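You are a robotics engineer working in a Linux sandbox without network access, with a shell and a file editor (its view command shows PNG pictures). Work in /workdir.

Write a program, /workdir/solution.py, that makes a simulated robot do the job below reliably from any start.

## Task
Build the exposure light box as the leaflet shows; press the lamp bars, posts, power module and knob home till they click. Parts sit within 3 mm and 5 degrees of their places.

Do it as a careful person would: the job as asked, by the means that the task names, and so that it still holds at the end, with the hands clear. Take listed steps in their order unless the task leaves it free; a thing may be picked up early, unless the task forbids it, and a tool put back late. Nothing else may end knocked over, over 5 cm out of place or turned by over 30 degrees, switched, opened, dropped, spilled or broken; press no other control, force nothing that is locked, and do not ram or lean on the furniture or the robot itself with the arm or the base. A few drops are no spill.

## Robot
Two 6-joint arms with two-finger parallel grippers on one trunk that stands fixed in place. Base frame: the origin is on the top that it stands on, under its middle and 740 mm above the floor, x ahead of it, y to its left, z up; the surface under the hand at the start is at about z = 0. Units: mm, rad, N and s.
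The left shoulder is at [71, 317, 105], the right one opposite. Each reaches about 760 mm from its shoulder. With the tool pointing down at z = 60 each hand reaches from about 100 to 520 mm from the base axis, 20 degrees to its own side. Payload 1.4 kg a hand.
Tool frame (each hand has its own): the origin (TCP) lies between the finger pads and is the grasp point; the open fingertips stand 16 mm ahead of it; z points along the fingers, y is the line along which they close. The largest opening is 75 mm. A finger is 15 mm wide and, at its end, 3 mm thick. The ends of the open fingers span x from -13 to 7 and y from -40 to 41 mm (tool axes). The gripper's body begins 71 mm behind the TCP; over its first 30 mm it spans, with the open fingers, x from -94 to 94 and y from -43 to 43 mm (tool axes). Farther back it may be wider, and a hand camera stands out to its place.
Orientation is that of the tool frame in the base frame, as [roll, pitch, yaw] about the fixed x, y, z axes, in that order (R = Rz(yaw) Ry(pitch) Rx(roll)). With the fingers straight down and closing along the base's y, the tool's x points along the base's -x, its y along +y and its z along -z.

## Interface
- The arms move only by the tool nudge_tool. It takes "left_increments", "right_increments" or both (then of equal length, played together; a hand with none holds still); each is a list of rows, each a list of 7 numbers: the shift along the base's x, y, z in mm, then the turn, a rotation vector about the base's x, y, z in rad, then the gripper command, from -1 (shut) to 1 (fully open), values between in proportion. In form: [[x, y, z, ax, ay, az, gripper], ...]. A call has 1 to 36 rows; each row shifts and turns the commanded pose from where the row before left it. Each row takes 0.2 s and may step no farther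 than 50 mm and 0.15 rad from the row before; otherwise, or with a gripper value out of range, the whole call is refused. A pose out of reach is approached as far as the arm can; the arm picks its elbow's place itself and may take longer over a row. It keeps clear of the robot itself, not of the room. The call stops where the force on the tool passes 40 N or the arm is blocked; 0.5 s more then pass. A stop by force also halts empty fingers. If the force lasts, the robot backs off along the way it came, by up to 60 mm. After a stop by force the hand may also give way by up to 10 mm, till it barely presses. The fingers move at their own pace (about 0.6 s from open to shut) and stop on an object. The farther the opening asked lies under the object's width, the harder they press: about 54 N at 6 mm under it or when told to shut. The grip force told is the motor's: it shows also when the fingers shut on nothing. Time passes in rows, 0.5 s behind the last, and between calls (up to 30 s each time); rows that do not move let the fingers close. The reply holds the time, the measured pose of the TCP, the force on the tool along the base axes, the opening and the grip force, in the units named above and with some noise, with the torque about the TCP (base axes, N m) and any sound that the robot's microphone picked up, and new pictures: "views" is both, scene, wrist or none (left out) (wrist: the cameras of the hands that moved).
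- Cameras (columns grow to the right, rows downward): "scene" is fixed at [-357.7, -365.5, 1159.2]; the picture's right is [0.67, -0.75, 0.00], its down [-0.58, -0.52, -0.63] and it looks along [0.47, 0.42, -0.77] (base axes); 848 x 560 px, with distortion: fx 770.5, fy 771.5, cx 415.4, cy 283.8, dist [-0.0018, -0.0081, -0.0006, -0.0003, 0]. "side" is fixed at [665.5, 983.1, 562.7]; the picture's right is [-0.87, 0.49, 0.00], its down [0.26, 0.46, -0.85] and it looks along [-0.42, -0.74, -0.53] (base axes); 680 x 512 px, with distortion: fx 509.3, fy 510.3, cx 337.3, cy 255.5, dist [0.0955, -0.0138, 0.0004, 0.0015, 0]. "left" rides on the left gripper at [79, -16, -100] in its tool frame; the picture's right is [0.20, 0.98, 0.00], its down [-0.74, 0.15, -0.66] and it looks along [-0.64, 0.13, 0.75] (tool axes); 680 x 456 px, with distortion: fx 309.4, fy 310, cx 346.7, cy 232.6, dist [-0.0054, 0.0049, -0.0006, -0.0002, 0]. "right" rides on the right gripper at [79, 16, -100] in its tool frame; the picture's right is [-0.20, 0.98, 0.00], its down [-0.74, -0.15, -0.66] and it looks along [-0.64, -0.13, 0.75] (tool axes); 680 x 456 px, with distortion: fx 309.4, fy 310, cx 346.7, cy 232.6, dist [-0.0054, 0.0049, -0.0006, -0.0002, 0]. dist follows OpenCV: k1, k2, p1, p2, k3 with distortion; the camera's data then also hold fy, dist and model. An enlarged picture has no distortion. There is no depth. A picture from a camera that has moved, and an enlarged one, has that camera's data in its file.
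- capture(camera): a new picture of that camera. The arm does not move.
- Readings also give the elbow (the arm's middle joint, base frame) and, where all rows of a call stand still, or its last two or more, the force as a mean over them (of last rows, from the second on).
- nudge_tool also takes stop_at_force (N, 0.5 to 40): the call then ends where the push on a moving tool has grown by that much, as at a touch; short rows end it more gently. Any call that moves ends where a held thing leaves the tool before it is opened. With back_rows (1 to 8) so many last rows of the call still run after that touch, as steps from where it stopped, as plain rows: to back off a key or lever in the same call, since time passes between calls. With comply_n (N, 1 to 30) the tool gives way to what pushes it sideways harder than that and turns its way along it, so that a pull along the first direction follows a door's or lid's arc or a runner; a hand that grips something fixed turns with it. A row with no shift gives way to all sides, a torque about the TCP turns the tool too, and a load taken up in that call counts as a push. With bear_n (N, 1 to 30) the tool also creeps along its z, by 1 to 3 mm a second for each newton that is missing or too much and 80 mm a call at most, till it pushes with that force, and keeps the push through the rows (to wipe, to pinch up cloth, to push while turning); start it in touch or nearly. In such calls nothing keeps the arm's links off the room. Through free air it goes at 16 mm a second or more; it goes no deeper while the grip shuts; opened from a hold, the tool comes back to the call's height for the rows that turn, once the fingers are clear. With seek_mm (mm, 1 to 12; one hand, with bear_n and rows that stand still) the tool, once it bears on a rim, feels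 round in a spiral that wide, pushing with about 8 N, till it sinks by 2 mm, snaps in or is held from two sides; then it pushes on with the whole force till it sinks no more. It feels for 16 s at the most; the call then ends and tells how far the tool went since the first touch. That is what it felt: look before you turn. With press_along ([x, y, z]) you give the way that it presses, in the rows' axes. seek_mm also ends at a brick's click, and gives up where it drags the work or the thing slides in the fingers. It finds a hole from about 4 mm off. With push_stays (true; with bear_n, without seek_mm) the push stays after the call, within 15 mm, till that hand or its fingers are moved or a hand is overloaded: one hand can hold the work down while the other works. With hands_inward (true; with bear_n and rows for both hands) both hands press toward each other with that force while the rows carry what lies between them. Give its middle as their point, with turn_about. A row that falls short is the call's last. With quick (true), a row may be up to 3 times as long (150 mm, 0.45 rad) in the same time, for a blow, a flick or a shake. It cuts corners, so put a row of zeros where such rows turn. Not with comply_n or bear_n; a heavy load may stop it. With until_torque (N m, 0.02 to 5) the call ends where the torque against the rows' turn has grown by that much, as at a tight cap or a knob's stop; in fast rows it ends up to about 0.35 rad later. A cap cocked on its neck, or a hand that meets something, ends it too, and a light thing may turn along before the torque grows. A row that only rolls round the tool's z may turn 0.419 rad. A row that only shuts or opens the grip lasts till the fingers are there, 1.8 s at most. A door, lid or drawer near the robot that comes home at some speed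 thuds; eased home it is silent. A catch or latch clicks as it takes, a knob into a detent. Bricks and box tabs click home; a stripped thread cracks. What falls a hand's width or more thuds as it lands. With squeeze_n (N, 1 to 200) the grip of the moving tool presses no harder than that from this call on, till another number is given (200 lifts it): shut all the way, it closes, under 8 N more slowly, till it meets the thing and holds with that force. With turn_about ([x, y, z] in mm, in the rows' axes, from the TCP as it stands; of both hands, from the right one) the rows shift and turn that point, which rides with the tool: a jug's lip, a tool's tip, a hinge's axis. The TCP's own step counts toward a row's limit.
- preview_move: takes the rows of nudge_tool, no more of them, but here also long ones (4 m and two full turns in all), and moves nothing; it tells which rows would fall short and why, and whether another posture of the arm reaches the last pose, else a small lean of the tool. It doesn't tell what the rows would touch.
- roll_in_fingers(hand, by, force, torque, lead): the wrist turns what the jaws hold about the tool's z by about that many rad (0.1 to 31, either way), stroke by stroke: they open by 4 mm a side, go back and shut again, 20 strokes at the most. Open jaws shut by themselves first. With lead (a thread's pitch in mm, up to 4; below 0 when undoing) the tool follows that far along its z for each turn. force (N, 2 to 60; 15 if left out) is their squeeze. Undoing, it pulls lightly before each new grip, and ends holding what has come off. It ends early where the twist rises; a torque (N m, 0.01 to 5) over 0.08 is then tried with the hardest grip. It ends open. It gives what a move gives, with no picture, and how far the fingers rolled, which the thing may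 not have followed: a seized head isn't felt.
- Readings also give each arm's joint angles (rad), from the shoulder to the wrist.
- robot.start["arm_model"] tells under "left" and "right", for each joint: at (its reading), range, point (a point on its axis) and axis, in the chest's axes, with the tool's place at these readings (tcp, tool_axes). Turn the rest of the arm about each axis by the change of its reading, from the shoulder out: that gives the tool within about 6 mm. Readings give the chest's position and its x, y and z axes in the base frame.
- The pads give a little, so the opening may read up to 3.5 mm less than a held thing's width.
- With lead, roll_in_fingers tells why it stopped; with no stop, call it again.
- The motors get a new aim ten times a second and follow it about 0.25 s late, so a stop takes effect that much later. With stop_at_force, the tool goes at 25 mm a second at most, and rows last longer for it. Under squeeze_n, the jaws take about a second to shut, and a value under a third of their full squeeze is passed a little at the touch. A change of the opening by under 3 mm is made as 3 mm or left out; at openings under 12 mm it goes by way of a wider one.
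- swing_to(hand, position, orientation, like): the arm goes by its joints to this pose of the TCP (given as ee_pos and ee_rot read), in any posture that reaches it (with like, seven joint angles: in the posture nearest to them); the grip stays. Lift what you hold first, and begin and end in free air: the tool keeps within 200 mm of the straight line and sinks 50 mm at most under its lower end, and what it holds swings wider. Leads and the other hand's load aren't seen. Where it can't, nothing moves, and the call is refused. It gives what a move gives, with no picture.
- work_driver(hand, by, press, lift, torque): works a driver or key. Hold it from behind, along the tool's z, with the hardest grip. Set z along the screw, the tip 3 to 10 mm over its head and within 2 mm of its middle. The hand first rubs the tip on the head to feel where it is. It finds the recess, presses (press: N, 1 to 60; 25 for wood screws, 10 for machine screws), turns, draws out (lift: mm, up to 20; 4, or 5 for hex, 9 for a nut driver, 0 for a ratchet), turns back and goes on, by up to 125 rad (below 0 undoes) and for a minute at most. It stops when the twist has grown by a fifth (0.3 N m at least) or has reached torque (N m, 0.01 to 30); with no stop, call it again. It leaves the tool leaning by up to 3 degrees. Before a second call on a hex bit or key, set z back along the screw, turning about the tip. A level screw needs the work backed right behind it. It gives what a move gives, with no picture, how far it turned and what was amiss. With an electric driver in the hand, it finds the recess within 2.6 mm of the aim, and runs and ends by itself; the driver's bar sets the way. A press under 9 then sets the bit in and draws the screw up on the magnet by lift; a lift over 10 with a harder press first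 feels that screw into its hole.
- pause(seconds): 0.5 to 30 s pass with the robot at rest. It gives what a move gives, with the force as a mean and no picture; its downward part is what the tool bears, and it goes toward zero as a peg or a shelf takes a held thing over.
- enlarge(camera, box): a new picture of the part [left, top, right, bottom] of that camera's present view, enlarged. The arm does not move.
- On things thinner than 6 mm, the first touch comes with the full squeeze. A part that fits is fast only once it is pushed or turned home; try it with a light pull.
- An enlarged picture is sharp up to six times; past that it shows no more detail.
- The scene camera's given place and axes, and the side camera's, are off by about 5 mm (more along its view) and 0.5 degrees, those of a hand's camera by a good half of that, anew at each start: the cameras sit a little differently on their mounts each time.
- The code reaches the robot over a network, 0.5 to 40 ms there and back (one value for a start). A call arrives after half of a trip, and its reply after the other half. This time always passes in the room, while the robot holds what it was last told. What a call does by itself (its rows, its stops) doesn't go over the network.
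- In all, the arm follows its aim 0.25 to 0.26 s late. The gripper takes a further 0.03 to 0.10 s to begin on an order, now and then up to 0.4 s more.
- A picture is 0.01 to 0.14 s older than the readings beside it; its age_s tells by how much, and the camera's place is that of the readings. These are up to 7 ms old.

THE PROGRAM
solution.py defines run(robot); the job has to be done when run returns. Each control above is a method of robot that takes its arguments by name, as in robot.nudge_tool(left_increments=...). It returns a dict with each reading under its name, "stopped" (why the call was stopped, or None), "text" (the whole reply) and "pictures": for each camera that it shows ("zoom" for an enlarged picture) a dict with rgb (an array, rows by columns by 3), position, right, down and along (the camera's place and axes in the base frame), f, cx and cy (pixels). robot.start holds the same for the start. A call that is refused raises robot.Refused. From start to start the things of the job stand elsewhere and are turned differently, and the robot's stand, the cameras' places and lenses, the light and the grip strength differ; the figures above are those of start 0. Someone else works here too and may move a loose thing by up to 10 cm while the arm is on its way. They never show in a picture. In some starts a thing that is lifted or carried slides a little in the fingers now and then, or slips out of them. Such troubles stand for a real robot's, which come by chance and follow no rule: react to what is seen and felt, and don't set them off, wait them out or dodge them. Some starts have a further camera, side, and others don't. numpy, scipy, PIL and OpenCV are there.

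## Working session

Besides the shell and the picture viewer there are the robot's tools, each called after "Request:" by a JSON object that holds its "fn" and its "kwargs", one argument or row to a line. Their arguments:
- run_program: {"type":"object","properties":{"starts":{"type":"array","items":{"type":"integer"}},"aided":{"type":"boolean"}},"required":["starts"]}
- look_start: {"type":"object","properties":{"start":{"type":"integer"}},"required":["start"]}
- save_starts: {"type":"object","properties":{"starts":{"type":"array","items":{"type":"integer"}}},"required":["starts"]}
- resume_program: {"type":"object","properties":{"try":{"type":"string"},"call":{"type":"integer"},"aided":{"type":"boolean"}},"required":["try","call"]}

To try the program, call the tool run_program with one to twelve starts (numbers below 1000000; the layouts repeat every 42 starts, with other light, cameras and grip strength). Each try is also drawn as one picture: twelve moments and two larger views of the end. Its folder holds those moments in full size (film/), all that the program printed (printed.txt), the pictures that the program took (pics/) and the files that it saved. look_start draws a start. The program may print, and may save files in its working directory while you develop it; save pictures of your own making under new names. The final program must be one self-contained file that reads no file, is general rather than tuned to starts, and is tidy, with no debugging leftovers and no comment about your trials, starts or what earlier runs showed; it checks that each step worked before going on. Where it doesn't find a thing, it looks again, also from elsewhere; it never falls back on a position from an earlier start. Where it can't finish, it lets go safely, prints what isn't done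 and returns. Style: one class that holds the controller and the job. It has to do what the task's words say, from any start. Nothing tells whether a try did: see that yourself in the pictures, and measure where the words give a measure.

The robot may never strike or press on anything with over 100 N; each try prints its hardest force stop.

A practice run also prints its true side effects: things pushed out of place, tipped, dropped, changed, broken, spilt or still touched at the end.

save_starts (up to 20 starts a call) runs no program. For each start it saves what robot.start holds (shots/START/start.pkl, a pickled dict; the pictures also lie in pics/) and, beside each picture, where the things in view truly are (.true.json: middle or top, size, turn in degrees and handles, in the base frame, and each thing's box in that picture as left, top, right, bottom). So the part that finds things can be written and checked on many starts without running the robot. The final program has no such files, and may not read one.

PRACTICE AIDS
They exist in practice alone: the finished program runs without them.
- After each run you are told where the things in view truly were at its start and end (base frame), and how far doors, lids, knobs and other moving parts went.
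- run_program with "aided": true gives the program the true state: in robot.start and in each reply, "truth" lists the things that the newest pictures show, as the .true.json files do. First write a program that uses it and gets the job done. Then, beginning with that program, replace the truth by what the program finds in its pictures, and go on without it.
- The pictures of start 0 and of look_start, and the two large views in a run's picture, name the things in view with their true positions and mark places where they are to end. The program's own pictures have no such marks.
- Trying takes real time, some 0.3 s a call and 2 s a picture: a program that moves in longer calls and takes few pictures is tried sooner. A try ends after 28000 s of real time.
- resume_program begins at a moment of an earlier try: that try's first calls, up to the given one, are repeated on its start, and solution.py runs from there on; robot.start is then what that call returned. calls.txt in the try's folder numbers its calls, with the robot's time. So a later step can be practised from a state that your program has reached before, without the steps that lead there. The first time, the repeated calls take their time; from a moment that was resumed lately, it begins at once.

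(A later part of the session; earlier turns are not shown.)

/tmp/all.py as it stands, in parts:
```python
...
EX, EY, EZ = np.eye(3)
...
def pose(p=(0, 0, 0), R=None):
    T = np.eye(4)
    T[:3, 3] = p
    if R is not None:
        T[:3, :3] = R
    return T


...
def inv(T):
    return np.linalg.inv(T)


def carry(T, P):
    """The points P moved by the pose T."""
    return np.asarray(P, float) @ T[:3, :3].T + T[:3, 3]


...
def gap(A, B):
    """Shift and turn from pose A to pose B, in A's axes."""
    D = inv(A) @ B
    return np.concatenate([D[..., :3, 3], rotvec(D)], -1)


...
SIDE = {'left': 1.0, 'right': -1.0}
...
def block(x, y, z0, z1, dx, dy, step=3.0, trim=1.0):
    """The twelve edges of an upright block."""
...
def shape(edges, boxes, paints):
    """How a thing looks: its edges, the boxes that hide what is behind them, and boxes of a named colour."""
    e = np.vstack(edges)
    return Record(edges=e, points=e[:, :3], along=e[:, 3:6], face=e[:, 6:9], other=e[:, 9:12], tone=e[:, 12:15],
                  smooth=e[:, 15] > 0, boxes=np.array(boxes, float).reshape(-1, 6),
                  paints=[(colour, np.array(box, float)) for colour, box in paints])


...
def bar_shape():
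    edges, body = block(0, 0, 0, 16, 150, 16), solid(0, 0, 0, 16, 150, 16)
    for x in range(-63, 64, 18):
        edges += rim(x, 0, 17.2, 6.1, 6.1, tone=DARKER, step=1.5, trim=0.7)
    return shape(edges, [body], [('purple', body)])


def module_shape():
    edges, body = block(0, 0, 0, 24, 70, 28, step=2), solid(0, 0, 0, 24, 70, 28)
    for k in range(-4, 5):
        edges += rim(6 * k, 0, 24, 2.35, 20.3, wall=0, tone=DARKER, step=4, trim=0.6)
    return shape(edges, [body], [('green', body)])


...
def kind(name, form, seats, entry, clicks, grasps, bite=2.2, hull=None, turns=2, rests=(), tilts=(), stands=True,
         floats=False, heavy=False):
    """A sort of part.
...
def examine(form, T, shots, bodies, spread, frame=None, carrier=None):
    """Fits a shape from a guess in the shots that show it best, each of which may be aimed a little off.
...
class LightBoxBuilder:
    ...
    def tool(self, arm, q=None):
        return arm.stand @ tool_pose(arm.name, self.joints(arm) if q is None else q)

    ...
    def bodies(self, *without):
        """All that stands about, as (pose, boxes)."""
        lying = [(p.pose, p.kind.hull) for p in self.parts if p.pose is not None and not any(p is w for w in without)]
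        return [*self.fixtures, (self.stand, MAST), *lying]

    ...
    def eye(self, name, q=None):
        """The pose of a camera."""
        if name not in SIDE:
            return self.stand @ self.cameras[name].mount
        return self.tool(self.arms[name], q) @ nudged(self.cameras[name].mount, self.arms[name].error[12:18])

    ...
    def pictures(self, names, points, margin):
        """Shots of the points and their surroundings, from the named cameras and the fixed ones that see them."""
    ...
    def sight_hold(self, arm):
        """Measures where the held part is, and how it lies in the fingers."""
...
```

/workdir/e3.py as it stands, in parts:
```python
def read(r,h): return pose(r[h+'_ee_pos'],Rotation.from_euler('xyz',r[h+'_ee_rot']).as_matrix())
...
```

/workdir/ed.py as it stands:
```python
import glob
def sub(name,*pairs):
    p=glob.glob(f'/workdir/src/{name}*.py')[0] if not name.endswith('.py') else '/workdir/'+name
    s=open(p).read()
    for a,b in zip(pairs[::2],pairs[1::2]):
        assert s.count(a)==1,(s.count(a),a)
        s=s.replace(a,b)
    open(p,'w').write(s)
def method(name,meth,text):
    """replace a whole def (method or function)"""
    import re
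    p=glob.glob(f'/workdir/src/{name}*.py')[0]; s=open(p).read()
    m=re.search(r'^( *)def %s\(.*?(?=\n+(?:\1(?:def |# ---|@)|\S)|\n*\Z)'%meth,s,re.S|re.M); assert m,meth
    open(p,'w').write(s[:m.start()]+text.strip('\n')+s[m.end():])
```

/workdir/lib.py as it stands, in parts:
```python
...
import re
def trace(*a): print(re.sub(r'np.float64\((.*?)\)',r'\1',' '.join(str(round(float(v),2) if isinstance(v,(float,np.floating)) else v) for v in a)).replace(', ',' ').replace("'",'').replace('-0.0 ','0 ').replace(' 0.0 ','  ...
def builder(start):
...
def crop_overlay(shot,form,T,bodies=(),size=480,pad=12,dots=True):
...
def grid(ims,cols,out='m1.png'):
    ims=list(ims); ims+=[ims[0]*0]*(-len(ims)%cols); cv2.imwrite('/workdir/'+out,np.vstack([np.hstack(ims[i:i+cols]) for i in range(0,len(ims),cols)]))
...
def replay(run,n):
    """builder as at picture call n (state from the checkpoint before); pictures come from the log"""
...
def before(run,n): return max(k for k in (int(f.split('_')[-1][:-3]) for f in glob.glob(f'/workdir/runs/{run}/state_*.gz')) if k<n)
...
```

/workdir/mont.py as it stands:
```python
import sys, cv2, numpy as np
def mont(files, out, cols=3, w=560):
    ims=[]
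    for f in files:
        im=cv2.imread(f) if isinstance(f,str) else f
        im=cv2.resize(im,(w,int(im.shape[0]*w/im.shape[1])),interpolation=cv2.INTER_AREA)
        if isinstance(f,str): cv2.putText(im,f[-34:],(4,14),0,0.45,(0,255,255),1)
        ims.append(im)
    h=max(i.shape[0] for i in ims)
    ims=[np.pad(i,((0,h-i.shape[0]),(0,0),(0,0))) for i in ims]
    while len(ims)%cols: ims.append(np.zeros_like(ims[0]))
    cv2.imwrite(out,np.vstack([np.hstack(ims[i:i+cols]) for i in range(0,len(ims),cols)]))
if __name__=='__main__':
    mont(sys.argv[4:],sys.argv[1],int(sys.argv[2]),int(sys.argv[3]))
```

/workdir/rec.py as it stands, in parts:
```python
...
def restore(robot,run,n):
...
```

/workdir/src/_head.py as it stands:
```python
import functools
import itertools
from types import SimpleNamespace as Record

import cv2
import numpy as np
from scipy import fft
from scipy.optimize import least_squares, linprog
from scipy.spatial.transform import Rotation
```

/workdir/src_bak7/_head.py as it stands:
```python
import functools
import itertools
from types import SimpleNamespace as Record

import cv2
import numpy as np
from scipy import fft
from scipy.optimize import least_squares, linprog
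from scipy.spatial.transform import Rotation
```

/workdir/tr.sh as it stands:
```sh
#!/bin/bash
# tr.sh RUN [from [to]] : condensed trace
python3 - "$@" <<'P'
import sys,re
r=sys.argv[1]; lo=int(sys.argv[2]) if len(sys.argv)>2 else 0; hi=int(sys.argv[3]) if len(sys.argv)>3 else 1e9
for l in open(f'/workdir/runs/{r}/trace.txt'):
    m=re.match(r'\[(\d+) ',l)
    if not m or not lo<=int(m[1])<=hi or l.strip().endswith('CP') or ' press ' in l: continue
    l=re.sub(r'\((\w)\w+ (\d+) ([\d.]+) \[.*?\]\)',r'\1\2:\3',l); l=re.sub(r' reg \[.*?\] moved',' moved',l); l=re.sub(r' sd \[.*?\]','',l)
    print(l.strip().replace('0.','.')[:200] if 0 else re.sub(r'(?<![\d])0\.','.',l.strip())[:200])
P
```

```bash
cd /workdir && sed -i 's/np.float64/np.(?:float|int)64/' rec.py lib.py && cat > tq.sh <<'E'
#!/bin/bash
# tq.sh RUN [from [to]] : short trace
./tr.sh "$@" | grep -vE "^\[[0-9]+ t[0-9]+\] (sight|scan|left|right|scene|side|at grasp|lowered)" | sed -E 's/ t[0-9]+\]/]/; s/np.int64//g; s/\.0\b//g' | cut -c1-${W:-175}
E
chmod +x tq.sh; ./tq.sh 025_start46 | awk '!(/ land / && $3>1 && $3<15)' | sed -n 1,125p
```

```text
[59] found pressure lid .84 .8 865.51 [255.11  24.93   8.08] [. . 1.]
[59] found glass top .89 .9 971.13 [-290.58    8.35    9.36] [-. -.  1.]
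[59] found timer knob .85 .82 112.62 [-119.85 -349.19   -.3 ] [-.02  .05  1.  ]
[59] found power module .88 .99 507.22 [ 211.46 -346.98   -.11] [-.    .01  1.  ]
[59] found lamp bar .93 .88 388.23 [ 249.86 -165.42    8.93] [-.    .02  1.  ]
[59] found lamp bar .91 .87 362.25 [249.98 -77.16   8.96] [-.    .04  1.  ]
[59] found lamp bar .85 .88 396.22 [ 340.02 -249.68    5.99] [-.07  .04  1.  ]
[59] found lamp bar .79 .77 417.33 [ 464.25 -120.35    5.83] [-.07  .13  .99]
[59] rack .78 .87 [-290.21 -161.04    9.29]
[59] rack .78 .86 [394.99 -95.08   9.03]
[59] plan lamp bar 2.02 [(right [250 -165 9] 1 7.4 [0 0 0]) (right [ 54 33] 0 2.8 )]
[63] inspect lamp bar [98 60 63 60] .88 .89 [r246:.88 s38:.93] moved [-.5 -.3 .3 -.8 .3 .2] true ([-.5 .3 .2] -.2 0)
[63] plan lamp bar 2.02 [(right [249 -166 9] 1 7.8 [0 0 0]) (right [ 54 33] 0 2.8 )]
[74] shut 15.1 [-1.3 1.4 -.7 -.1 .1 -]
[76] MISHAP RuntimeError(the right arm was stopped: stopped in row 5 (right hand): the held thing left the tool; the commanded pose is now the measured one)
[79] plan lamp bar 2.19 [(right [247 -164 9] 0 7.8 [0 0 0]) (right [ 54 33] 0 2.8 )]
[83] inspect lamp bar [107 74 68 64] .96 .96 [r186:.97 s86:.96] moved [1 -.4 .1 .8 .2 -.3] true ([-.8 .7 .1] .4 0)
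[83] plan lamp bar 2.07 [(right [248 -164 9] 1 7.7 [0 0 0]) (right [ 54 33] 0 2.8 )]
[94] shut 14.9 [-.1 .8 .7 .3 .2 -.1]
[100] hold 14.9 [.88] .79 [r165:.92 s45:.74] moved [.8 -.2 -.5 -1.2 -.4 -.2] true ([-.2 .2 .5] 0 0)
[100] plan lamp bar .99 [(right [ 54 33] 1 3 )]
[107] hold 14.9 [.79 .79 .79] .87 [r144:.97 s158:.82 l191:.61 s140:.83] moved [1.3 .7 -.1 1.6 .3 -.3] true ([-.3 .3 .7] .3 1)
[114] hold 14.9 [.8 .8 .8] .87 [l190:.73 s162:.71 r143:.97 s138:.82] moved [.3 -.1 -.2 -.8 -.2 .1] true ([-.2 .5 .1] -.3 2)
[116] land 0 [.5 1.2 -2.8 .2 -.3 -.1] 2.46 [.5 1.3 2.9]
[130] SEATED lamp bar True [-.1 .4 .3 .4 0 -.2]
[130] plan lamp bar 2 [(right [250 -77 9] 2 7.3 [0 0 0]) (right [ 18 33] 0 2.8 )]
[134] inspect lamp bar [131 90 91 86] .83 .93 [r190:.93 s223:.74] moved [.1 -1.2 .4 -3.7 0 ] true ([.4 -.4 .3] -.3 0)
[134] plan lamp bar 2.03 [(right [250 -78 9] 2 7.8 [0 0 0]) (right [ 18 33] 0 2.8 )]
[145] shut 14.9 [-2 1.1 .5 0 .2 -.1]
[151] hold 14.9 [.79 .89] .77 [r167:.96 s56:.73] moved [1.6 .6 -.9 0 -.5 -.2] true ([-.6 .9 .2] .5 1)
[151] plan lamp bar .66 [(right [ 18 33] 0 3.7 )]
[158] hold 14.9 [.79 .79 .79] .87 [r165:.86 s136:.84 l170:.67 s94:.82] moved [-.8 0 .6 1.8 .3 .1] true ([ .4 .3] -.5 0)
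[165] hold 14.9 [.77 .77 .77] .89 [r161:.93 l170:.62 s137:.67 s99:.87] moved [1.4 .7 0 1.7 -.2 -.2] true ([-.2 .4 .2] -.4 1)
[167] land 0 [-.3 1.7 -1.4 .8 .2 -] 1.08 [-1.2 -.5  2. ]
[170] land 1 [-.1 2 -1.1 .4 0 -.1] .95 [ .5 -1.1  4.3]
[184] hold 14.9 [.75 .75 .75] .88 [r163:.83 l171:.62 s138:.71 s118:.88] moved [-.5 -.2 .1 -.5 .2 .1] true ([-.1 .9 .1] -.4 3)
[203] hold 14.9 [.74 .74 .74] .87 [r161:.82 l171:.62 s137:.68 s118:.91] moved [.4 .1 0 .1 0 -.1] true ([.3 .9 .5] -.4 3)
[222] hold 14.9 [.75 .75 .75] .87 [r167:.77 l171:.66 s137:.75 s117:.86] moved [-.1 .4 .3 .6 .2 -] true ([-.7 .2 .3] -.3 3)
[233] land 15 [-.5 -1.5 .1 0 .1 .1] -.26 [ 1.4 -1.4  5.7]
[234] MISHAP RuntimeError(the lamp bar does not go into its seat)
[237] plan lamp bar 1.03 [(right [ 18 33] 4 1.8 )]
[244] hold 14.9 [.79 .79 .79] .88 [r166:.87 l187:.68 s145:.75 s140:.89] moved [1 1.6 -.7 3.3 .1 ] true ([.5 .3 .2] -.4 4)
[251] hold 14.9 [.78 .78 .78] .88 [r167:.97 l187:.75 s146:.71 s139:.68] moved [.3 0 .1 .3 -.1 ] true ([.3 .2 .1] -.4 0)
[253] land 0 [.1 .9 -3.7 -.2 -.1 -.1] 3.53 [-.2  .6  2.2]
[268] SEATED lamp bar True [0 .3 .1 .3 0 -.2]
[268] plan lamp bar 2 [(right [340 -250 6] 5 6.9 [0 0 0]) (right [ -18 33] 0 2.8 )]
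[272] inspect lamp bar [145 11 11 10] .91 .78 [r240:.97 s81:.78 s77:.91] moved [.2 1 -.1 4 -2 -.3] true ([-.8 .8 -.2] 0 9)
[272] plan lamp bar 1.96 [(right [340 -249 6] 8 7.6 [0 0 0]) (right [ -18 33] 0 2.8 )]
[283] shut 15.1 [-1 1.4 .5 .1 .3 ]
[288] hold 15.1 [.9] .86 [r168:.92 s56:.86] moved [.7 -.3 .1 0 0 -.3] true ([-.7 1.5 .6] -.3 9)
[288] plan lamp bar .76 [(right [ -18 33] 0 2.7 )]
[295] hold 15.1 [.78 .78 .78] .88 [r164:.97 l180:.77 s133:.79 s83:.45] moved [.4 .1 .2 0 -.2 -] true ([.1 -.2 -.3] -.3 1)
[302] hold 15.1 [.73 .73 .73] .88 [r165:.94 l179:.61 s132:.71 s69:.6] moved [.1 .3 0 .5 0 .1] true ([-.3 -.4 -.3] -.1 1)
[304] land 0 [-.5 .2 -3.6 .1 -.1 -.2] 3.5 [ .4 -1.2  2. ]
[319] SEATED lamp bar True [0 .2 .2 .5 .1 -.2]
[319] plan lamp bar 2.48 [(right [464 -120 6] 18 12.2 [0 0 0]) (right [ -54 33] 20 2.9 )]
[322] inspect lamp bar [92 1 1 0] .9 .91 [r258:.9] moved [0 .4 .1 -.1 .1 .2] true ([-.2 .3 -.2] -.1 7)
[322] plan lamp bar 2.49 [(right [464 -120 6] 18 12.3 [0 0 0]) (right [ -54 33] 20 2.9 )]
[334] shut 14.8 [-1.2 2.3 1.9 .2 -.2 -]
[341] hold 14.8 [.81 .81 .81] .88 [r161:.84 s111:.77 l85:.83] moved [.3 -1 -1.9 -.8 -.9 .1] true ([-.5 1.5 -.4] 0 7)
[341] plan lamp bar .62 [(right [ -54 33] 20 4.5 )]
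[348] hold 14.8 [.8 .8 .8] .89 [l202:.66 r141:.96 s120:.81 s116:.86] moved [.8 -.1 .2 1.9 -.3 -.4] true ([.2 .4 .2] .3 0)
[355] hold 14.8 [.83 .83 .83] .88 [l202:.78 r142:.96 s131:.73 s132:.86] moved [ .4 .4 .6 0 ] true ([.5 .3 -.4] -.3 2)
[357] land 0 [-.2 1.4 -1.3 .3 .2 .2] 1.05 [-.1 -.2  4.9]
[360] land 1 [-.5 1.5 -1.5 .5 .3 .2] 1.08 [ .1 -.2  3.3]
[374] hold 14.8 [.83 .83 .83] .89 [l205:.76 r142:.96 s129:.73 s143:.89] moved [0 0 -.2 0 0 -.1] true ([-.3 .2 .3] -.2 3)
[393] hold 14.8 [.81 .81 .81] .88 [l204:.75 r141:.95 s132:.72 s140:.86] moved [.2 -.1 .1 -.2 -.2 .1] true ([.5 .5 -.3] .6 3)
[412] hold 14.8 [.81 .81 .81] .88 [l203:.75 r140:.96 s128:.71 s138:.85] moved [-.1 -.1 -.1 -.2 -.3 .1] true ([-.3 .3 .3] -.3 3)
[423] land 15 [-.3 -.9 -.4 .1 .1 ] .34 [ .1 -.9  5.6]
[424] MISHAP RuntimeError(the lamp bar does not go into its seat)
[427] plan lamp bar .77 [(right [ -54 33] 21 3.5 )]
[434] hold 14.8 [.86] .86 [r139:.94 s129:.86 l174:.79 s138:.86] moved [-1.7 0 .1 .4 .1 .2] true ([.3 .4 .1] -.1 3)
[441] hold 14.8 [.83 .83 .83] .86 [r144:.97 s140:.87 l171:.76 s126:.71] moved [2 .1 0 -.3 -.1 -.2] true ([.3 0 -.2] .6 4)
[448] hold 14.8 [.82 .82 .82] .86 [r141:.96 l171:.76 s126:.72 s139:.87] moved [-.3 0 -.1 -.2 -.1 ] true ([.2 .6 -] -.1 3)
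[450] land 0 [-.6 1.8 -1.4 .4 .1 .1] 1.16 [ .2 -.6  4.2]
[453] land 1 [-.8 .5 -1.4 .3 .1 .1] 1.24 [ .5 -1.2  2.4]
[467] hold 14.8 [.82 .82 .82] .87 [r140:.95 l172:.74 s128:.71 s135:.89] moved [.2 -.2 -.2 -.1 -.1 ] true ([-.3 .2 -.3] .4 3)
[486] hold 14.8 [.83 .83 .83] .86 [r141:.96 s130:.72 l171:.77 s132:.88] moved [0 0 .3 0 0 ] true ([-.3 .5 .1] -.3 3)
[505] hold 14.8 [.82 .82 .82] .86 [r140:.96 l171:.75 s127:.7 s132:.89] moved [0 .1 -.2 0 .2 -] true ([.2 .2 -.4] .6 3)
[516] land 15 [0 -.2 -.6 .3 -.1 .2] .35 [ .  -.1  3.9]
[517] MISHAP RuntimeError(the lamp bar does not go into its seat)
[520] plan lamp bar .83 [(right [ -54 33] 21 3.7 )]
[527] hold 14.8 [.83 .83 .83] .85 [l181:.85 r160:.96 s138:.67 s127:.81] moved [1.1 1.2 .1 2.3 -.1 -] true ([.1 -.6 -.3] -.2 3)
[534] hold 14.8 [.76 .76 .77] .86 [l185:.7 r164:.88 s141:.79 s128:.7] moved [0 .5 .1 1.7 .1 -] true ([.2 -.4 .3] -.1 1)
[536] land 0 [.4 .6 -3.3 .5 0 -] 3.12 [-.9 -.5  .8]
[551] SEATED lamp bar True [-.1 .1 .2 .3 .1 -.1]
[551] plan power module 1.48 [(right [211 -347 -] 0 11.6 [0 0 0]) (right [-55 -120 33] 0 4.8 )]
[555] inspect power module [231 44 116 52] .88 .94 [r243:.84 s266:.89 s161:.92] moved [.2 .1 .3 0 -.4 .1] true ([-.2 .4 .2] .6 0)
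[555] plan power module 1.48 [(right [212 -347 ] 0 12 [0 0 0]) (right [-55 -120 33] 0 4.8 )]
[566] shut 27.2 [-.9 .4 .3 .2 -.1 -.1]
[572] hold 27.2 [.86] .88 [r191:.9 s123:.87 s116:.79] moved [-.5 -.3 -.5 .1 .4 .2] true ([-.6 1 -] .8 0)
[572] plan power module .54 [(right [-55 -120 33] 0 5.2 )]
[573] travel: the right arm was stopped: stopped in row 8 (right hand): the held thing left the tool; the commanded pose is now the measured one
[573] MISHAP RuntimeError(the right arm was stopped: stopped in row 8 (right hand): the held thing left the tool; the commanded pose is now the measured one)
[576] plan power module 1.59 [(right [197 -207 9] 10 11 [0 0 0]) (right [-55 -120 33] 10 4 )]
[580] inspect power module [-3 -3 -1 -2] .1 .03 [r128:.09 s166:.1] moved [-2.3 .6 24.1 -56.8 170.4 -.7] true ([-45.1 42.7 1.1] -4.2 86)
[590] found power module .81 .96 395.2 [ 228.74 -253.81   18.64] [-.15 -.99  .07]
[590] plan power module 11.36 [(right [229 -254 19] 12 14.7 [0 0 0]) (right [305 -285 9] 61 4.3 7) (right [305 -285 ] 10 11 (4)) (right [-55 -120 33] 10 4 )]
[594] inspect power module [142 -1 4 -12] .91 .95 [s263:.88 r131:.96] moved [0 -.2 .3 .1 .2 .1] true ([.2 0 -.2] 0 86)
[594] plan power module 11.27 [(right [229 -254 19] 9 15.7 [0 0 0]) (right [305 -132 18] 58 5.1 7) (right [305 -132 9] 10 11 (4)) (right [-55 -120 33] 10 4 )
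[605] shut 23 [ .9 1.3 .3 -.1 ]
[611] hold 23 [.87] .93 [s173:.87 r83:.88] moved [.7 -1.4 -.9 -.1 .4 -.2] true ([-.3 -.2 .6] -.2 87)
[611] plan power module 9.45 [(right [266 -151 18] 59 5.3 7) (right [266 -151 9] 10 11 (4)) (right [-55 -120 33] 10 4 )]
[618] plan power module 1.65 [(right [271 -153 9] 0 11.8 [0 0 0]) (right [-55 -120 33] 0 4.8 )]
[622] inspect power module [-16 1 -1 1] .26 .24 [s256:.2 r111:.41] moved [-15 6.1 14.8 29.9 84.4 .1] true ([-19.7 6.4 .9] .2 90)
[631] found power module .82 .99 343.2 [ 275.76 -152.88   22.28] [ .   -1.    .03]
[631] plan power module 11.41 [(right [276 -153 22] 10 13.8 [0 0 0]) (right [266 -170 18] 59 4.5 7) (right [266 -170 9] 10 11 (4)) (right [-55 -120 33] 10 4 
[634] inspect power module [141 41 101 59] .87 .99 [s264:.84 r147:.95] moved [-.3 -.3 .8 .6 1.8 .1] true ([-.3 -.3 .1] .4 90)
[634] plan power module 11.39 [(right [275 -153 23] 0 15.9 [0 0 0]) (right [364 -342 9] 58 5.1 7) (right [364 -342 ] 0 11.8 (4)) (right [-55 -120 33] 0 4.8 )]
[644] shut 23 [-1 .4 -.1 0 -.3 -.1]
[649] hold 23 [.86] .99 [s186:.86 r83:.87] moved [.9 -.2 .1 .1 0 -.1] true ([-.1 -.4 -] .3 90)
[649] plan power module 9.73 [(right [423 -380 9] 58 4.3 7) (right [423 -380 ] 10 11 (4)) (right [-55 -120 33] 10 4 )]
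[656] plan power module 1.69 [(right [424 -386 -] 0 11.8 [0 0 0]) (right [-55 -120 33] 0 4.8 )]
[659] inspect power module [-2 -2 2 2] .35 .09 [r112:.38 s78:.32] moved [-1.1 4.7 25.6 177.7 17.4 .3] true ([-4.8 25.4 -.4] .5 90)
[668] found power module .92 .97 364.63 [ 426.06 -394.57   13.6 ] [-.  1.  .]
[668] plan power module 11.35 [(right [426 -395 14] 20 14 [0 0 0]) (right [344 -304 9] 61 4.3 7) (right [344 -304 ] 10 11 (4)) (right [-55 -120 33] 10 4 )]
[672] inspect power module [120 34 112 65] .78 .96 [s171:.66 r172:.93 s65:.72] moved [.7 -1.5 .1 -.2 -.1 .1] true ([-.1 -1 -.3] .6 90)
[672] plan power module 11.27 [(right [427 -396 14] 20 14 [0 0 0]) (right [285 -304 9] 61 4.3 7) (right [285 -304 ] 0 11.8 (4)) (right [-55 -120 33] 0 4.8 )]
[683] shut 23.2 [-.8 3.1 -.9 0 0 -.1]
[689] hold 23.2 [.9] .86 [s119:.88 r94:.95 s31:.86] moved [.8 -.5 .8 -.1 -.1 -] true ([0 .9 .3] -.4 90)
[689] plan power module 9.68 [(right [364 -361 9] 60 3.4 7) (right [364 -361 ] 0 11.8 (4)) (right [-55 -120 33] 0 4.8 )]
[696] plan power module 1.61 [(right [367 -366 -] 0 11.8 [0 0 0]) (right [-55 -120 33] 0 4.8 )]
[700] inspect power module [0 5 3 3] .34 .17 [r155:.33 s71:.2 s101:.45] moved [4.2 -10.2 14 -83.7 -32.7 -.1] true ([-8.3 20.9 ] -.1 90)
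[709] found power module .87 .99 294.3 [ 370.08 -373.58   13.75] [-.  1. -.]
[709] plan power module 11.49 [(right [370 -374 14] 0 15.5 [0 0 0]) (right [305 -170 18] 58 5.1 7) (right [305 -170 9] 10 11 (4)) (right [-55 -120 33] 10 4 )
```

```bash
cd /workdir && ./tq.sh 025_start59 | grep -B5 -A6 MISHAP; echo; ./tq.sh 025_start46 710 | grep -B3 -A4 "left the tool"; for r in 53 64 59; do echo $r; ./tq.sh 025_start$r | grep -E "land [1-9]|tamp|haul|MISH|SEATED [lsgp][ohlr][noae][grs]" ; done
```

```text
[706] SEATED long wall False [-.1 .2 -.2 -.2 .1 -]
[706] plan long wall 1.32 [(left [-291 -110 12] 20 34.3 [0 0 0]) (left [ -80 93] 20 25.6 )]
[710] inspect long wall [171] .92 .91 [s243:.93 l219:.92] moved [.4 -.1 .2 0 0 -] true ([-.5 0 .2] .3 0)
[710] plan long wall 1.32 [(left [-291 -111 12] 20 34.6 [0 0 0]) (left [ -80 93] 20 25.6 )]
[722] shut 3.4 [-.1 -.8 1 .2 .3 -.1]
[724] MISHAP RuntimeError(the left arm was stopped: stopped in row 4 (left hand): the held thing left the tool; the commanded pose is now the measured one)
[727] plan long wall 1.47 [(left [-292 -111 9] 20 32.7 [0 0 0]) (left [ -80 93] 20 25.6 )]
[730] inspect long wall [151] .84 .93 [s241:.93 l223:.75] moved [4.6 .2 2.5 -.1 0 ] true ([-.9 -.6 -] .2 0)
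[730] plan long wall 1.43 [(left [-287 -111 11] 20 35.4 [0 0 0]) (left [ -80 93] 20 25.6 )]
[742] shut 3.4 [-.4 -.5 2.3 .2 .1 -.1]
[749] hold 3.2 [.85] .85 [s192:.92 l87:.81 r48:.67] moved [.9 .5 -1.4 .1 .1 -.1] true ([.4 -.3 .1] -.1 0)
[749] plan long wall .84 [(left [ -80 93] 20 27.1 )]

[996] inspect power module [123 20 84 43] .85 .99 [s244:.83 r125:.9] moved [-.2 0 .3 -.2 .1 .2] true ([.1 -.1 .6] -.3 90)
[996] plan power module 11.75 [(right [218 -118 24] 0 16.4 [0 0 0]) (right [403 -380 9] 58 5.1 7) (right [403 -380 ] 0 11.8 (4)) (right [-55 -120 33] 0 4.8 )]
[1007] shut 23.2 [-2.6 .1 -1.5 0 .1 -]
[1009] MISHAP RuntimeError(the right arm was stopped: stopped in row 4 (right hand): the held thing left the tool; the commanded pose is now the measured one)
[1012] plan power module 11.79 [(right [213 -118 23] 0 15.8 [0 0 0]) (right [423 -361 9] 58 5.1 7) (right [423 -361 ] 10 10.7 (4)) (right [-55 -120 33] 10 3.7 )
[1016] inspect power module [122 33 84 56] .93 .99 [s219:.91 r106:.98] moved [2.3 1.9 .2 .1 .1 -.2] true ([.4 .3 .2] .4 90)
[1016] plan power module 11.87 [(right [215 -116 23] 10 14.9 [0 0 0]) (right [403 -361 9] 59 4.5 7) (right [403 -361 ] 0 11.8 (4)) (right [-55 -120 33] 0 4.8 )]
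[1027] shut 23.2 [-2.4 -.2 -.7 -.1 .3 -.1]
[1028] MISHAP RuntimeError(the right arm was stopped: stopped in row 6 (right hand): the held thing left the tool; the commanded pose is now the measured one)
[1031] plan power module 11.82 [(right [213 -117 23] 0 15.8 [0 0 0]) (right [403 -342 9] 58 5.1 7) (right [403 -342 ] 0 11.8 (4)) (right [-55 -120 33] 0 4.8 )]
[1035] inspect power module [95 33 75 53] .84 .99 [s186:.92 r106:.72] moved [1 1.1 .3 .1 .1 -.8] true ([-.3 -1.8 .3] -.4 90)
[1035] plan power module 11.75 [(right [214 -116 23] 20 14.6 [0 0 0]) (right [305 -151 18] 61 4.3 7) (right [305 -151 9] 10 11 (4)) (right [-55 -120 33] 10 4 
[1046] shut 23 [-1.6 1.3 -.1 0 .2 .2]
53
[253] land 1 [0 -.3 -.2 .3 .2 -.2] -.15 [-.6  .4  1.5]
[256] land 2 [-.9 .2 -1.2 .6 .4 ] .63 [ .2 -.6  .7]
[259] land 3 [-.6 .7 -1.3 .6 .2 -] .97 [ .7 -.3  2.6]
[269] land 4 [.2 -.2 -3.7 .1 0 .1] 3.64 [ 1.9 -.2  1.8]
[452] land 1 [-3.3 1.7 .4 .8 .7 .1] -.54 [2.7 .8 .2]
[455] land 2 [.1 -.3 -3.8 .1 .1 -] 3.81 [ 1.7  .4 -1.4]
[693] SEATED long wall False [-.1 .5 -.2 0 .1 .2]
[755] land 1 [.6 .3 -1.3 .3 -.1 -.1] 1.22 [ 1.3 -2.   3.4]
[770] land 2 [-.9 -.6 -6.2 -.1 -.2 -] 5.83 [ .3 -.8 -1.2]
[786] SEATED long wall False [ -.6 -.2 -.1 0 -]
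[848] SEATED short wall False [-.3 0 .1 0 0 ]
[911] SEATED short wall False [-.4 0 0 0 -.1 .1]
[929] haul [10.6 -43 0  0 -7.4] 5.39
[950] haul [15 3 0  0 -7.9] 3.73
[971] haul [21.5 13.6 0  0 -12.8] 2.66
[1040] SEATED glass top False [-.6 -.2 .7 0  .2]
[1094] SEATED pressure lid False [-.7 -1.2 -1 .1 0 -.1]
64
[507] land 1 [-.3 .1 -4.2 0 .1 .1] 4.19 [ .8 -.7 -1.1]
[689] SEATED long wall False [0 -.7 -.1 -.3 0 -]
[749] SEATED long wall False [0 -.5 0 -.1 0 -.2]
[811] SEATED short wall False [-.6 0 .1 0 .1 .1]
[874] SEATED short wall False [-.3 0 .2 0 -.1 -]
[937] SEATED glass top False [0 .2 .6 0 -.1 -]
[992] SEATED pressure lid False [-.9 .1 -1 .1 0 -.3]
59
[452] land 1 [.5 0 -4.1 .1 .1 ] 4.08 [-1.3  .3 -.7]
[690] land 1 [-.4 .1 -6.7 -.1 .3 -] 6.25 [1.2 .5 .3]
[706] SEATED long wall False [-.1 .2 -.2 -.2 .1 -]
[724] MISHAP RuntimeError(the left arm was stopped: stopped in row 4 (left hand): the held thing left the tool; the commanded pose is now the measured one)
[781] SEATED long wall False [ -.5 -.1 .1 0 ]
[840] SEATED short wall False [-.4 0 .2 0 -.1 -.1]
[901] SEATED short wall False [-.6 0 .1 0 -.1 -]
[964] SEATED glass top False [-.2 .3 .6 .1 -.1 .1]
[1024] land 1 [.3 -.5 -7.6 0 0 .1] 7.48 [ .9 -.6 -1.7]
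[1039] SEATED pressure lid False [-.3 0 -1.1 .1 -.1 .1]
```

```bash
cd /workdir && cat pv.py; python3 pv.py 025_start46 2 800 369 370 371 372
```

```text
# pv.py RUN cols width call call ... : montage of the pictures of these calls
import sys
from lib import *
L={l[0]:l for l in load(sys.argv[1])}; ims=[]; w=int(sys.argv[3])
for a in sys.argv[4:]:
    lo,hi=(a.split('-')*2)[:2]
    for n in range(int(lo),int(hi)+1):
        for k,p in L[n][3]['pictures'].items():
            im=cv2.resize(dec(p)['rgb'][...,::-1],(w,w*2//3),interpolation=cv2.INTER_AREA); im=((im/255.)**0.7*255).astype(np.uint8)
            cv2.putText(im,f"{n} {L[n][2].get('camera')}",(4,16),0,.55,(0,255,255),1); ims.append(im)
grid(ims,int(sys.argv[2]))
```

View /workdir/m1.png

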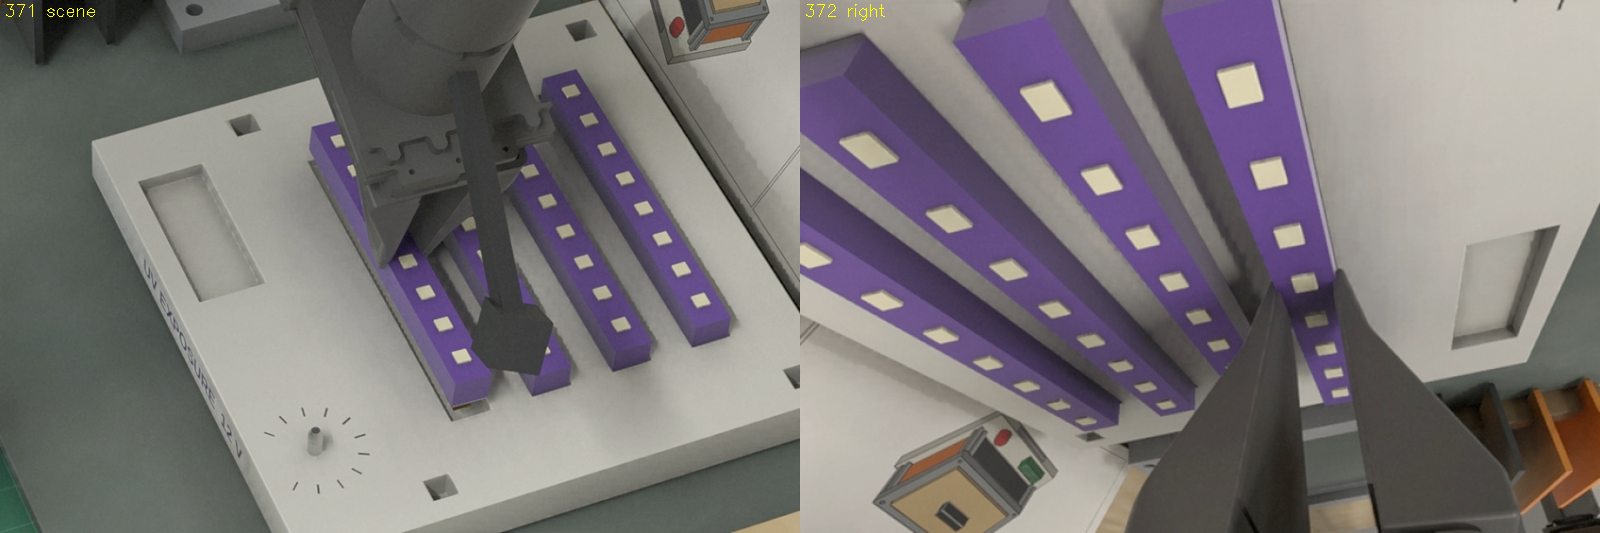

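```bash
cd /workdir && cat > t49.py <<'E'
import sys,lib
from lib import *
b=replay(sys.argv[1],int(sys.argv[2])); arm=next(a for a in b.arms.values() if a.part); b.sight_hold(arm); p=arm.part
ims=[]
for s in b.shots:
    for dots in (False,True):
        f=p.kind.form; x=p.pose[0,0]*f.points[:,0]*(1 if s.name!='left' else -1)>55
        g=Record(**vars(f)); C=inv(s.pose)@p.pose
        ims.append(crop_overlay(s,shape([f.edges[x]],f.boxes,f.paints),s.pose@examine(f,p.pose,[s],b.bodies(p),(.01,)*3+(1e-4,)*3).seen[s.name],size=400,dots=dots))
grid(ims,4); print([s.name for s in b.shots])
E
python3 t49.py 025_start46 348 | cut -c1-300
```

```text
hold 14.8 [0.8 0.8 0.8] 0.89 [(left 202 0.66 [0 -0.1 -0.0]) (right 141 0.96 [0.0 0 -0.1]) (side 120 0.81 [0 0.1 0.1]) (scene 116 0.86 [0 0.1 -0.0])] reg [(scene [0.2 -0.1 0.4] 237) (right [-1.1 -0.1 0.3] 267) (left [-0.1 -0.2 0.2] 201) (side [-0.8 -0.2 0.2] 172)] moved [0.8 -0.1 0.2 1.9 -0.3 -0.4] s
['scene', 'right', 'left', 'side']
```

View /workdir/m1.png

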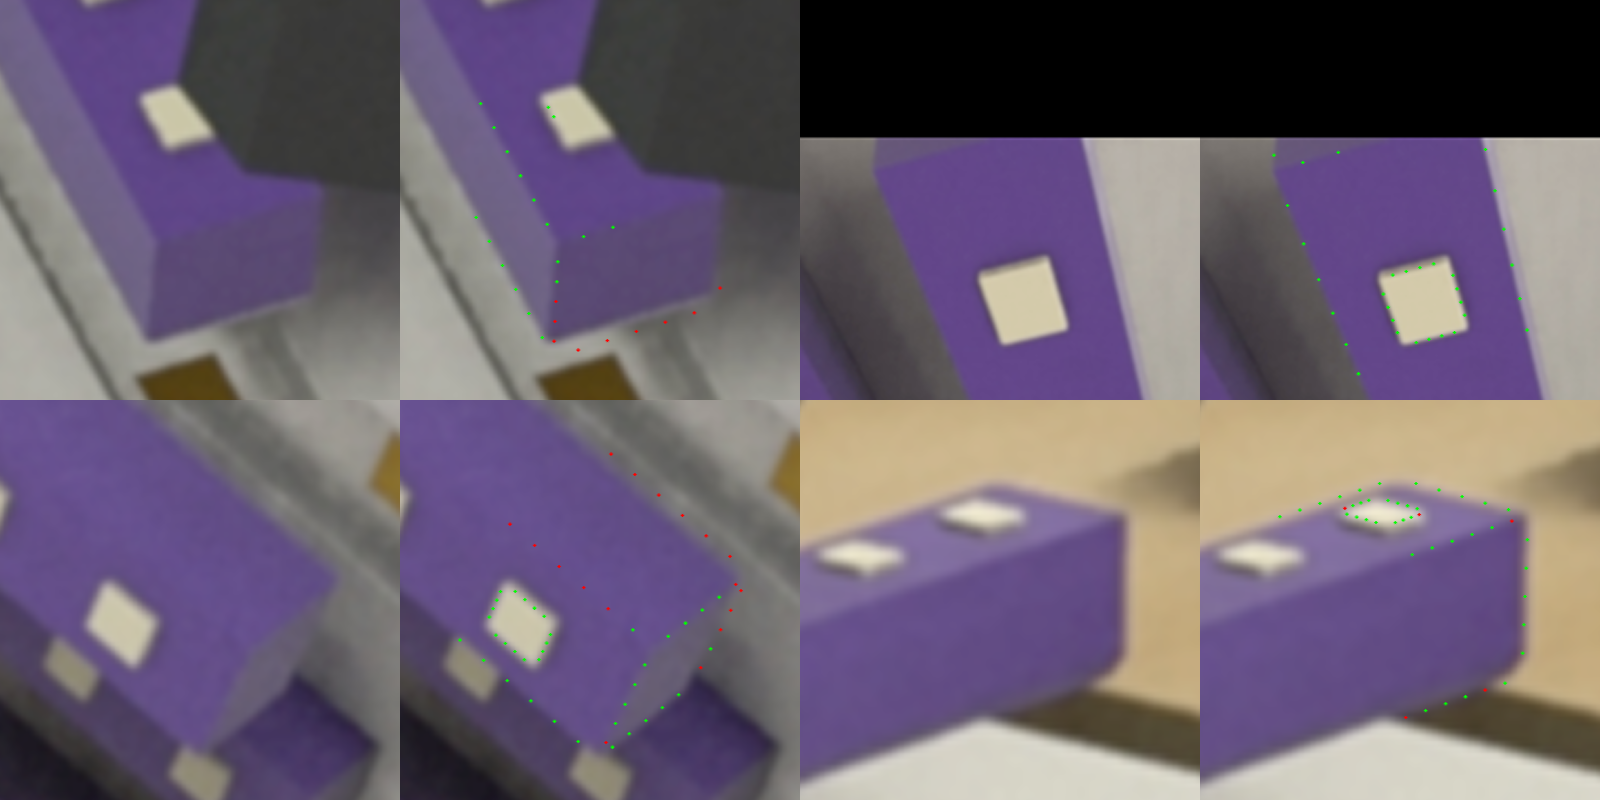

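```bash
cd /workdir && cat > t50.py <<'E'
import sys,lib,re
from lib import *
name=sys.argv[1]; zs=[float(z) for z in sys.argv[2].split(',')]; rows=[]
out=[]; lib.trace=lambda *a: out.append(a)
for run in sys.argv[3:]:
    lines=open(f'runs/{run}/trace.txt').read().splitlines()
    calls=[int(re.match(r'\[(\d+)',a)[1]) for a,b_ in zip(lines,lines[1:]) if '] hold' in a and '] land 0' in b_]
    for n in calls:
        if restore(None,run,before(run,n)).__dict__['arms'] and not any(a.part and a.part.kind.name==name for a in restore(None,run,before(run,n)).arms.values()): continue
        b=replay(run,n); arm=next(a for a in b.arms.values() if a.part); p=arm.part; f=p.kind.form; lie,hold=arm.lie,arm.hold
        shots=b.pictures(SIDE,carry(p.pose,p.kind.skin),45); b.pictures=lambda *a:shots; row=[]
        for z in zs:
            e=f.edges.copy(); low=e[:,2]<0.01; e[low,2]=z; e=e[low|(e[:,2]>z+.5)]
            p.kind.form=shape([e],f.boxes,f.paints); arm.lie,arm.hold=lie,hold; b.sight_hold(arm)
            row+=[max(out[-1][2]),np.degrees(gap(lie,arm.lie)[3])*np.sign(p.pose[0,0]),carry(p.pose,EZ*2)[1]]
        row=np.array(row).reshape(-1,3); row[:,2]-=row[0,2]; rows.append(row); print(run,n,*row.T)
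print(np.mean(rows,0).T,np.std(rows,0).T)
E
python3 t50.py 'lamp bar' 0,1,1.5,2,2.5 025_start46 025_start70 025_start64 & python3 t50.py 'power module' 0,1,1.5,2,2.5 025_start53 025_start59 025_start64 023_start0 > o2.txt; wait; cat o2.txt
```

```text
025_start46 114 [0.81 0.89 0.88 0.87 0.85] [-0.31  0.88 -0.28 -0.42 -0.73] [ 0.    0.31  0.01 -0.03 -0.13]
025_start46 165 [0.71 0.82 0.87 0.88 0.86] [0.2  0.51 0.65 0.55 0.47] [ 0.    0.09  0.15  0.07 -0.02]
025_start46 251 [0.77 0.87 0.85 0.8  0.77] [3.78 3.64 3.61 3.44 3.18] [ 0.   -0.05 -0.05 -0.1  -0.19]
025_start46 302 [0.73 0.81 0.85 0.86 0.85] [0.51 0.97 1.08 0.7  0.29] [ 0.    0.13  0.17  0.06 -0.1 ]
025_start46 355 [0.76 0.87 0.84 0.8  0.78] [-0.11 -0.21 -0.24 -0.46 -0.7 ] [ 0.   -0.05 -0.04 -0.11 -0.19]
025_start46 448 [0.82 0.87 0.89 0.88 0.87] [-0.14 -1.05 -2.19 -2.75 -3.17] [ 0.   -0.24 -0.5  -0.66 -0.8 ]
025_start46 534 [0.76 0.84 0.89 0.88 0.87] [2.5  2.95 3.09 2.98 2.65] [0.   0.14 0.19 0.13 0.01]
025_start70 90 [0.72 0.86 0.84 0.78 0.75] [-0.1  -0.21 -0.08 -0.37 -0.7 ] [ 0.   -0.03 -0.04 -0.09 -0.17]
025_start70 174 [0.71 0.85 0.78 0.77 0.74] [3.79 3.83 3.86 3.85 3.83] [ 0.   -0.02 -0.01 -0.   -0.  ]
025_start70 225 [0.78 0.88 0.87 0.89 0.88] [-0.02 -0.06 -0.11 -0.26 -0.51] [ 0.   -0.01 -0.02 -0.06 -0.16]
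025_start70 278 [0.73 0.86 0.82 0.82 0.79] [-0.32 -0.13  0.04  0.05 -0.  ] [0.   0.03 0.06 0.08 0.01]
025_start64 90 [0.74 0.88 0.81 0.79 0.79] [0.51 0.78 0.92 0.86 0.81] [0.   0.05 0.08 0.05 0.02]
025_start64 142 [0.76 0.89 0.86 0.83 0.81] [-0.11 -0.24 -0.32 -0.49 -0.76] [ 0.   -0.04 -0.09 -0.13 -0.22]
025_start64 195 [0.78 0.87 0.87 0.9  0.87] [-0.24 -0.37 -0.36 -0.5  -0.87] [ 0.   -0.03 -0.01 -0.06 -0.18]
025_start64 296 [0.79 0.9  0.88 0.92 0.9 ] [ 0.36  0.41  0.3  -0.01 -0.29] [ 0.    0.03 -0.   -0.08 -0.19]
[[ 0.76  0.86  0.85  0.84  0.83]
 [ 0.69  0.78  0.66  0.48  0.23]
 [ 0.    0.02 -0.01 -0.06 -0.15]] [[0.03 0.02 0.03 0.05 0.05]
 [1.39 1.45 1.6  1.68 1.74]
 [0.   0.12 0.16 0.18 0.19]]
025_start53 325 [0.79 0.85 0.88 0.92 0.92] [-0.1  -0.02 -0.04 -0.04 -0.14] [ 0.    0.04  0.03  0.02 -0.01]
025_start59 339 [0.82 0.85 0.88 0.93 0.94] [-0.06 -0.1  -0.19 -0.23 -0.15] [ 0.   -0.03 -0.07 -0.08 -0.03]
025_start64 348 [0.74 0.87 0.89 0.92 0.92] [ 0.04  0.1   0.05  0.06 -0.05] [ 0.    0.08  0.04  0.01 -0.06]
023_start0 348 [0.83 0.87 0.84 0.88 0.88] [-0.53 -0.54 -0.49 -0.44 -0.34] [ 0.   -0.    0.02  0.03  0.07]
[[ 0.79  0.86  0.87  0.91  0.91]
 [-0.16 -0.14 -0.17 -0.16 -0.17]
 [ 0.    0.02  0.   -0.   -0.01]] [[0.03 0.01 0.02 0.02 0.02]
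 [0.22 0.24 0.2  0.19 0.11]
 [0.   0.04 0.04 0.05 0.05]]
```

```bash
cd /workdir && python3 - <<'E'
from ed import *
sub('c_kit',"block(0, 0, 0, 16, 150, 16), solid","block(0, 0, 1.5, 16, 150, 16), solid","block(0, 0, 0, 24, 70, 28, step=2)","block(0, 0, 2.2, 24, 70, 28, step=2)")
E
cat > t51.py <<'E'
import sys,lib,re
from lib import *
out=[]; lib.trace=lambda *a: out.append(a); run=sys.argv[1]
for n in map(int,sys.argv[2:]):
    b=replay(run,n); arm=next(a for a in b.arms.values() if a.part); p=arm.part; lie=arm.lie; b.sight_hold(arm)
    mount = inv(b.tool(arm)) @ b.eye(arm.name); tool=next(s.pose for s in b.shots if s.name==arm.name)@inv(mount)
    roll=lambda T: round(np.degrees(T[2,1]*np.sign(T[1,1])),1)
    trace(n,'kin',roll(b.tool(arm)),'cam',roll(tool),'part',roll(p.pose),'lie0',roll(tool@lie),'share',out[-1][2],'true',out[-1][-1])
E
python3 t51.py 025_start46 151 158 165 184 203 244 251 341 348 355 374 434 441 448 527 534 & python3 t51.py 025_start70 76 83 90 109 168 174 > o2.txt; wait; cat o2.txt
```

```text
Traceback (most recent call last):
  File "/workdir/t51.py", line 5, in <module>
    b=replay(run,n); arm=next(a for a in b.arms.values() if a.part); p=arm.part; lie=arm.lie; b.sight_hold(arm)
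                         ~~~~^^^^^^^^^^^^^^^^^^^^^^^^^^^^^^^^^^^^^^
StopIteration
Traceback (most recent call last):
  File "/workdir/t51.py", line 5, in <module>
    b=replay(run,n); arm=next(a for a in b.arms.values() if a.part); p=arm.part; lie=arm.lie; b.sight_hold(arm)
                         ~~~~^^^^^^^^^^^^^^^^^^^^^^^^^^^^^^^^^^^^^^
StopIteration
```

```bash
cd /workdir && python3 t51.py 025_start46 158 165 184 203 244 251 348 355 374 434 441 448 527 534 & cd /workdir && python3 t51.py 025_start70 83 90 109 168 174 > o2.txt; wait; cat o2.txt
```

```text
158 kin -0.2 cam -0.4 part 0.6 lie0 -0.4 share [0.86] true ([0.0 0.3 0.1] -0.5 0)
165 kin -1.6 cam -1.7 part -1.1 lie0 -1.7 share [0.87] true ([-0.1 0.1 -0.0] -0.4 1)
184 kin -3.4 cam -3.5 part -2.8 lie0 -3.5 share [0.87] true ([0 0.6 -0.0] -0.3 3)
203 kin -3.0 cam -3.1 part -2.5 lie0 -3.1 share [0.88] true ([0.4 0.6 0.3] -0.3 3)
244 kin 3.7 cam 3.4 part 3.7 lie0 -0.3 share [0.87] true ([0.5 0.3 0.2] -0.5 4)
251 kin 0.4 cam 0.1 part 0 lie0 -3.6 share [0.86] true ([0.3 0.1 0.0] -0.4 0)
348 kin -1.2 cam -1.3 part 0.2 lie0 0 share [0.83 0.83 0.83] true ([0.1 0.1 0.1] 0.2 0)
355 kin -2.7 cam -2.8 part -1.7 lie0 -1.4 share [0.84 0.84 0.84] true ([0.4 -0.1 -0.5] -0.3 2)
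374 kin -3.8 cam -3.8 part -2.6 lie0 -2.5 share [0.84 0.84 0.84] true ([-0.4 -0.2 0.3] -0.2 3)
434 kin -3.0 cam -3.1 part -2.2 lie0 0.1 share [0.86] true ([0.3 -0.1 -0.1] -0.1 3)
441 kin -3.8 cam -3.7 part -2.6 lie0 -0.5 share [0.89] true ([0.2 -0.3 -0.2] 0.6 4)
448 kin -3.5 cam -3.5 part -2.4 lie0 -0.3 share [0.88] true ([0.1 0.3 -0.1] -0.1 3)
527 kin 2.5 cam 2.4 part 2.5 lie0 -0.5 share [0.88] true ([0.2 -0.4 -0.3] -0.2 3)
534 kin 0.8 cam 0.7 part 0.9 lie0 -2.2 share [0.89] true ([0.3 -0.5 0.2] -0.1 1)
83 kin -0.5 cam -0.6 part -0.5 lie0 -0.1 share [0.84 0.84 0.84] true ([0.7 0.3 0.1] -0.6 1)
90 kin -3.2 cam -3.3 part -2.9 lie0 -2.8 share [0.84 0.84 0.84] true ([-0.1 0 0.1] -0.4 3)
109 kin -4.0 cam -4.1 part -3.4 lie0 -3.5 share [0.82 0.82 0.82] true ([-0.1 -0.5 0.7] -0.4 4)
168 kin 4.2 cam 4.0 part 3.2 lie0 -0.2 share [0.77 0.77 0.77] true ([0.6 -0.3 0.6] 0.3 4)
174 kin 0.8 cam 0.6 part 0.3 lie0 -3.6 share [0.78 0.78 0.78] true ([0.7 -0.4 0.3] -0.5 1)
```

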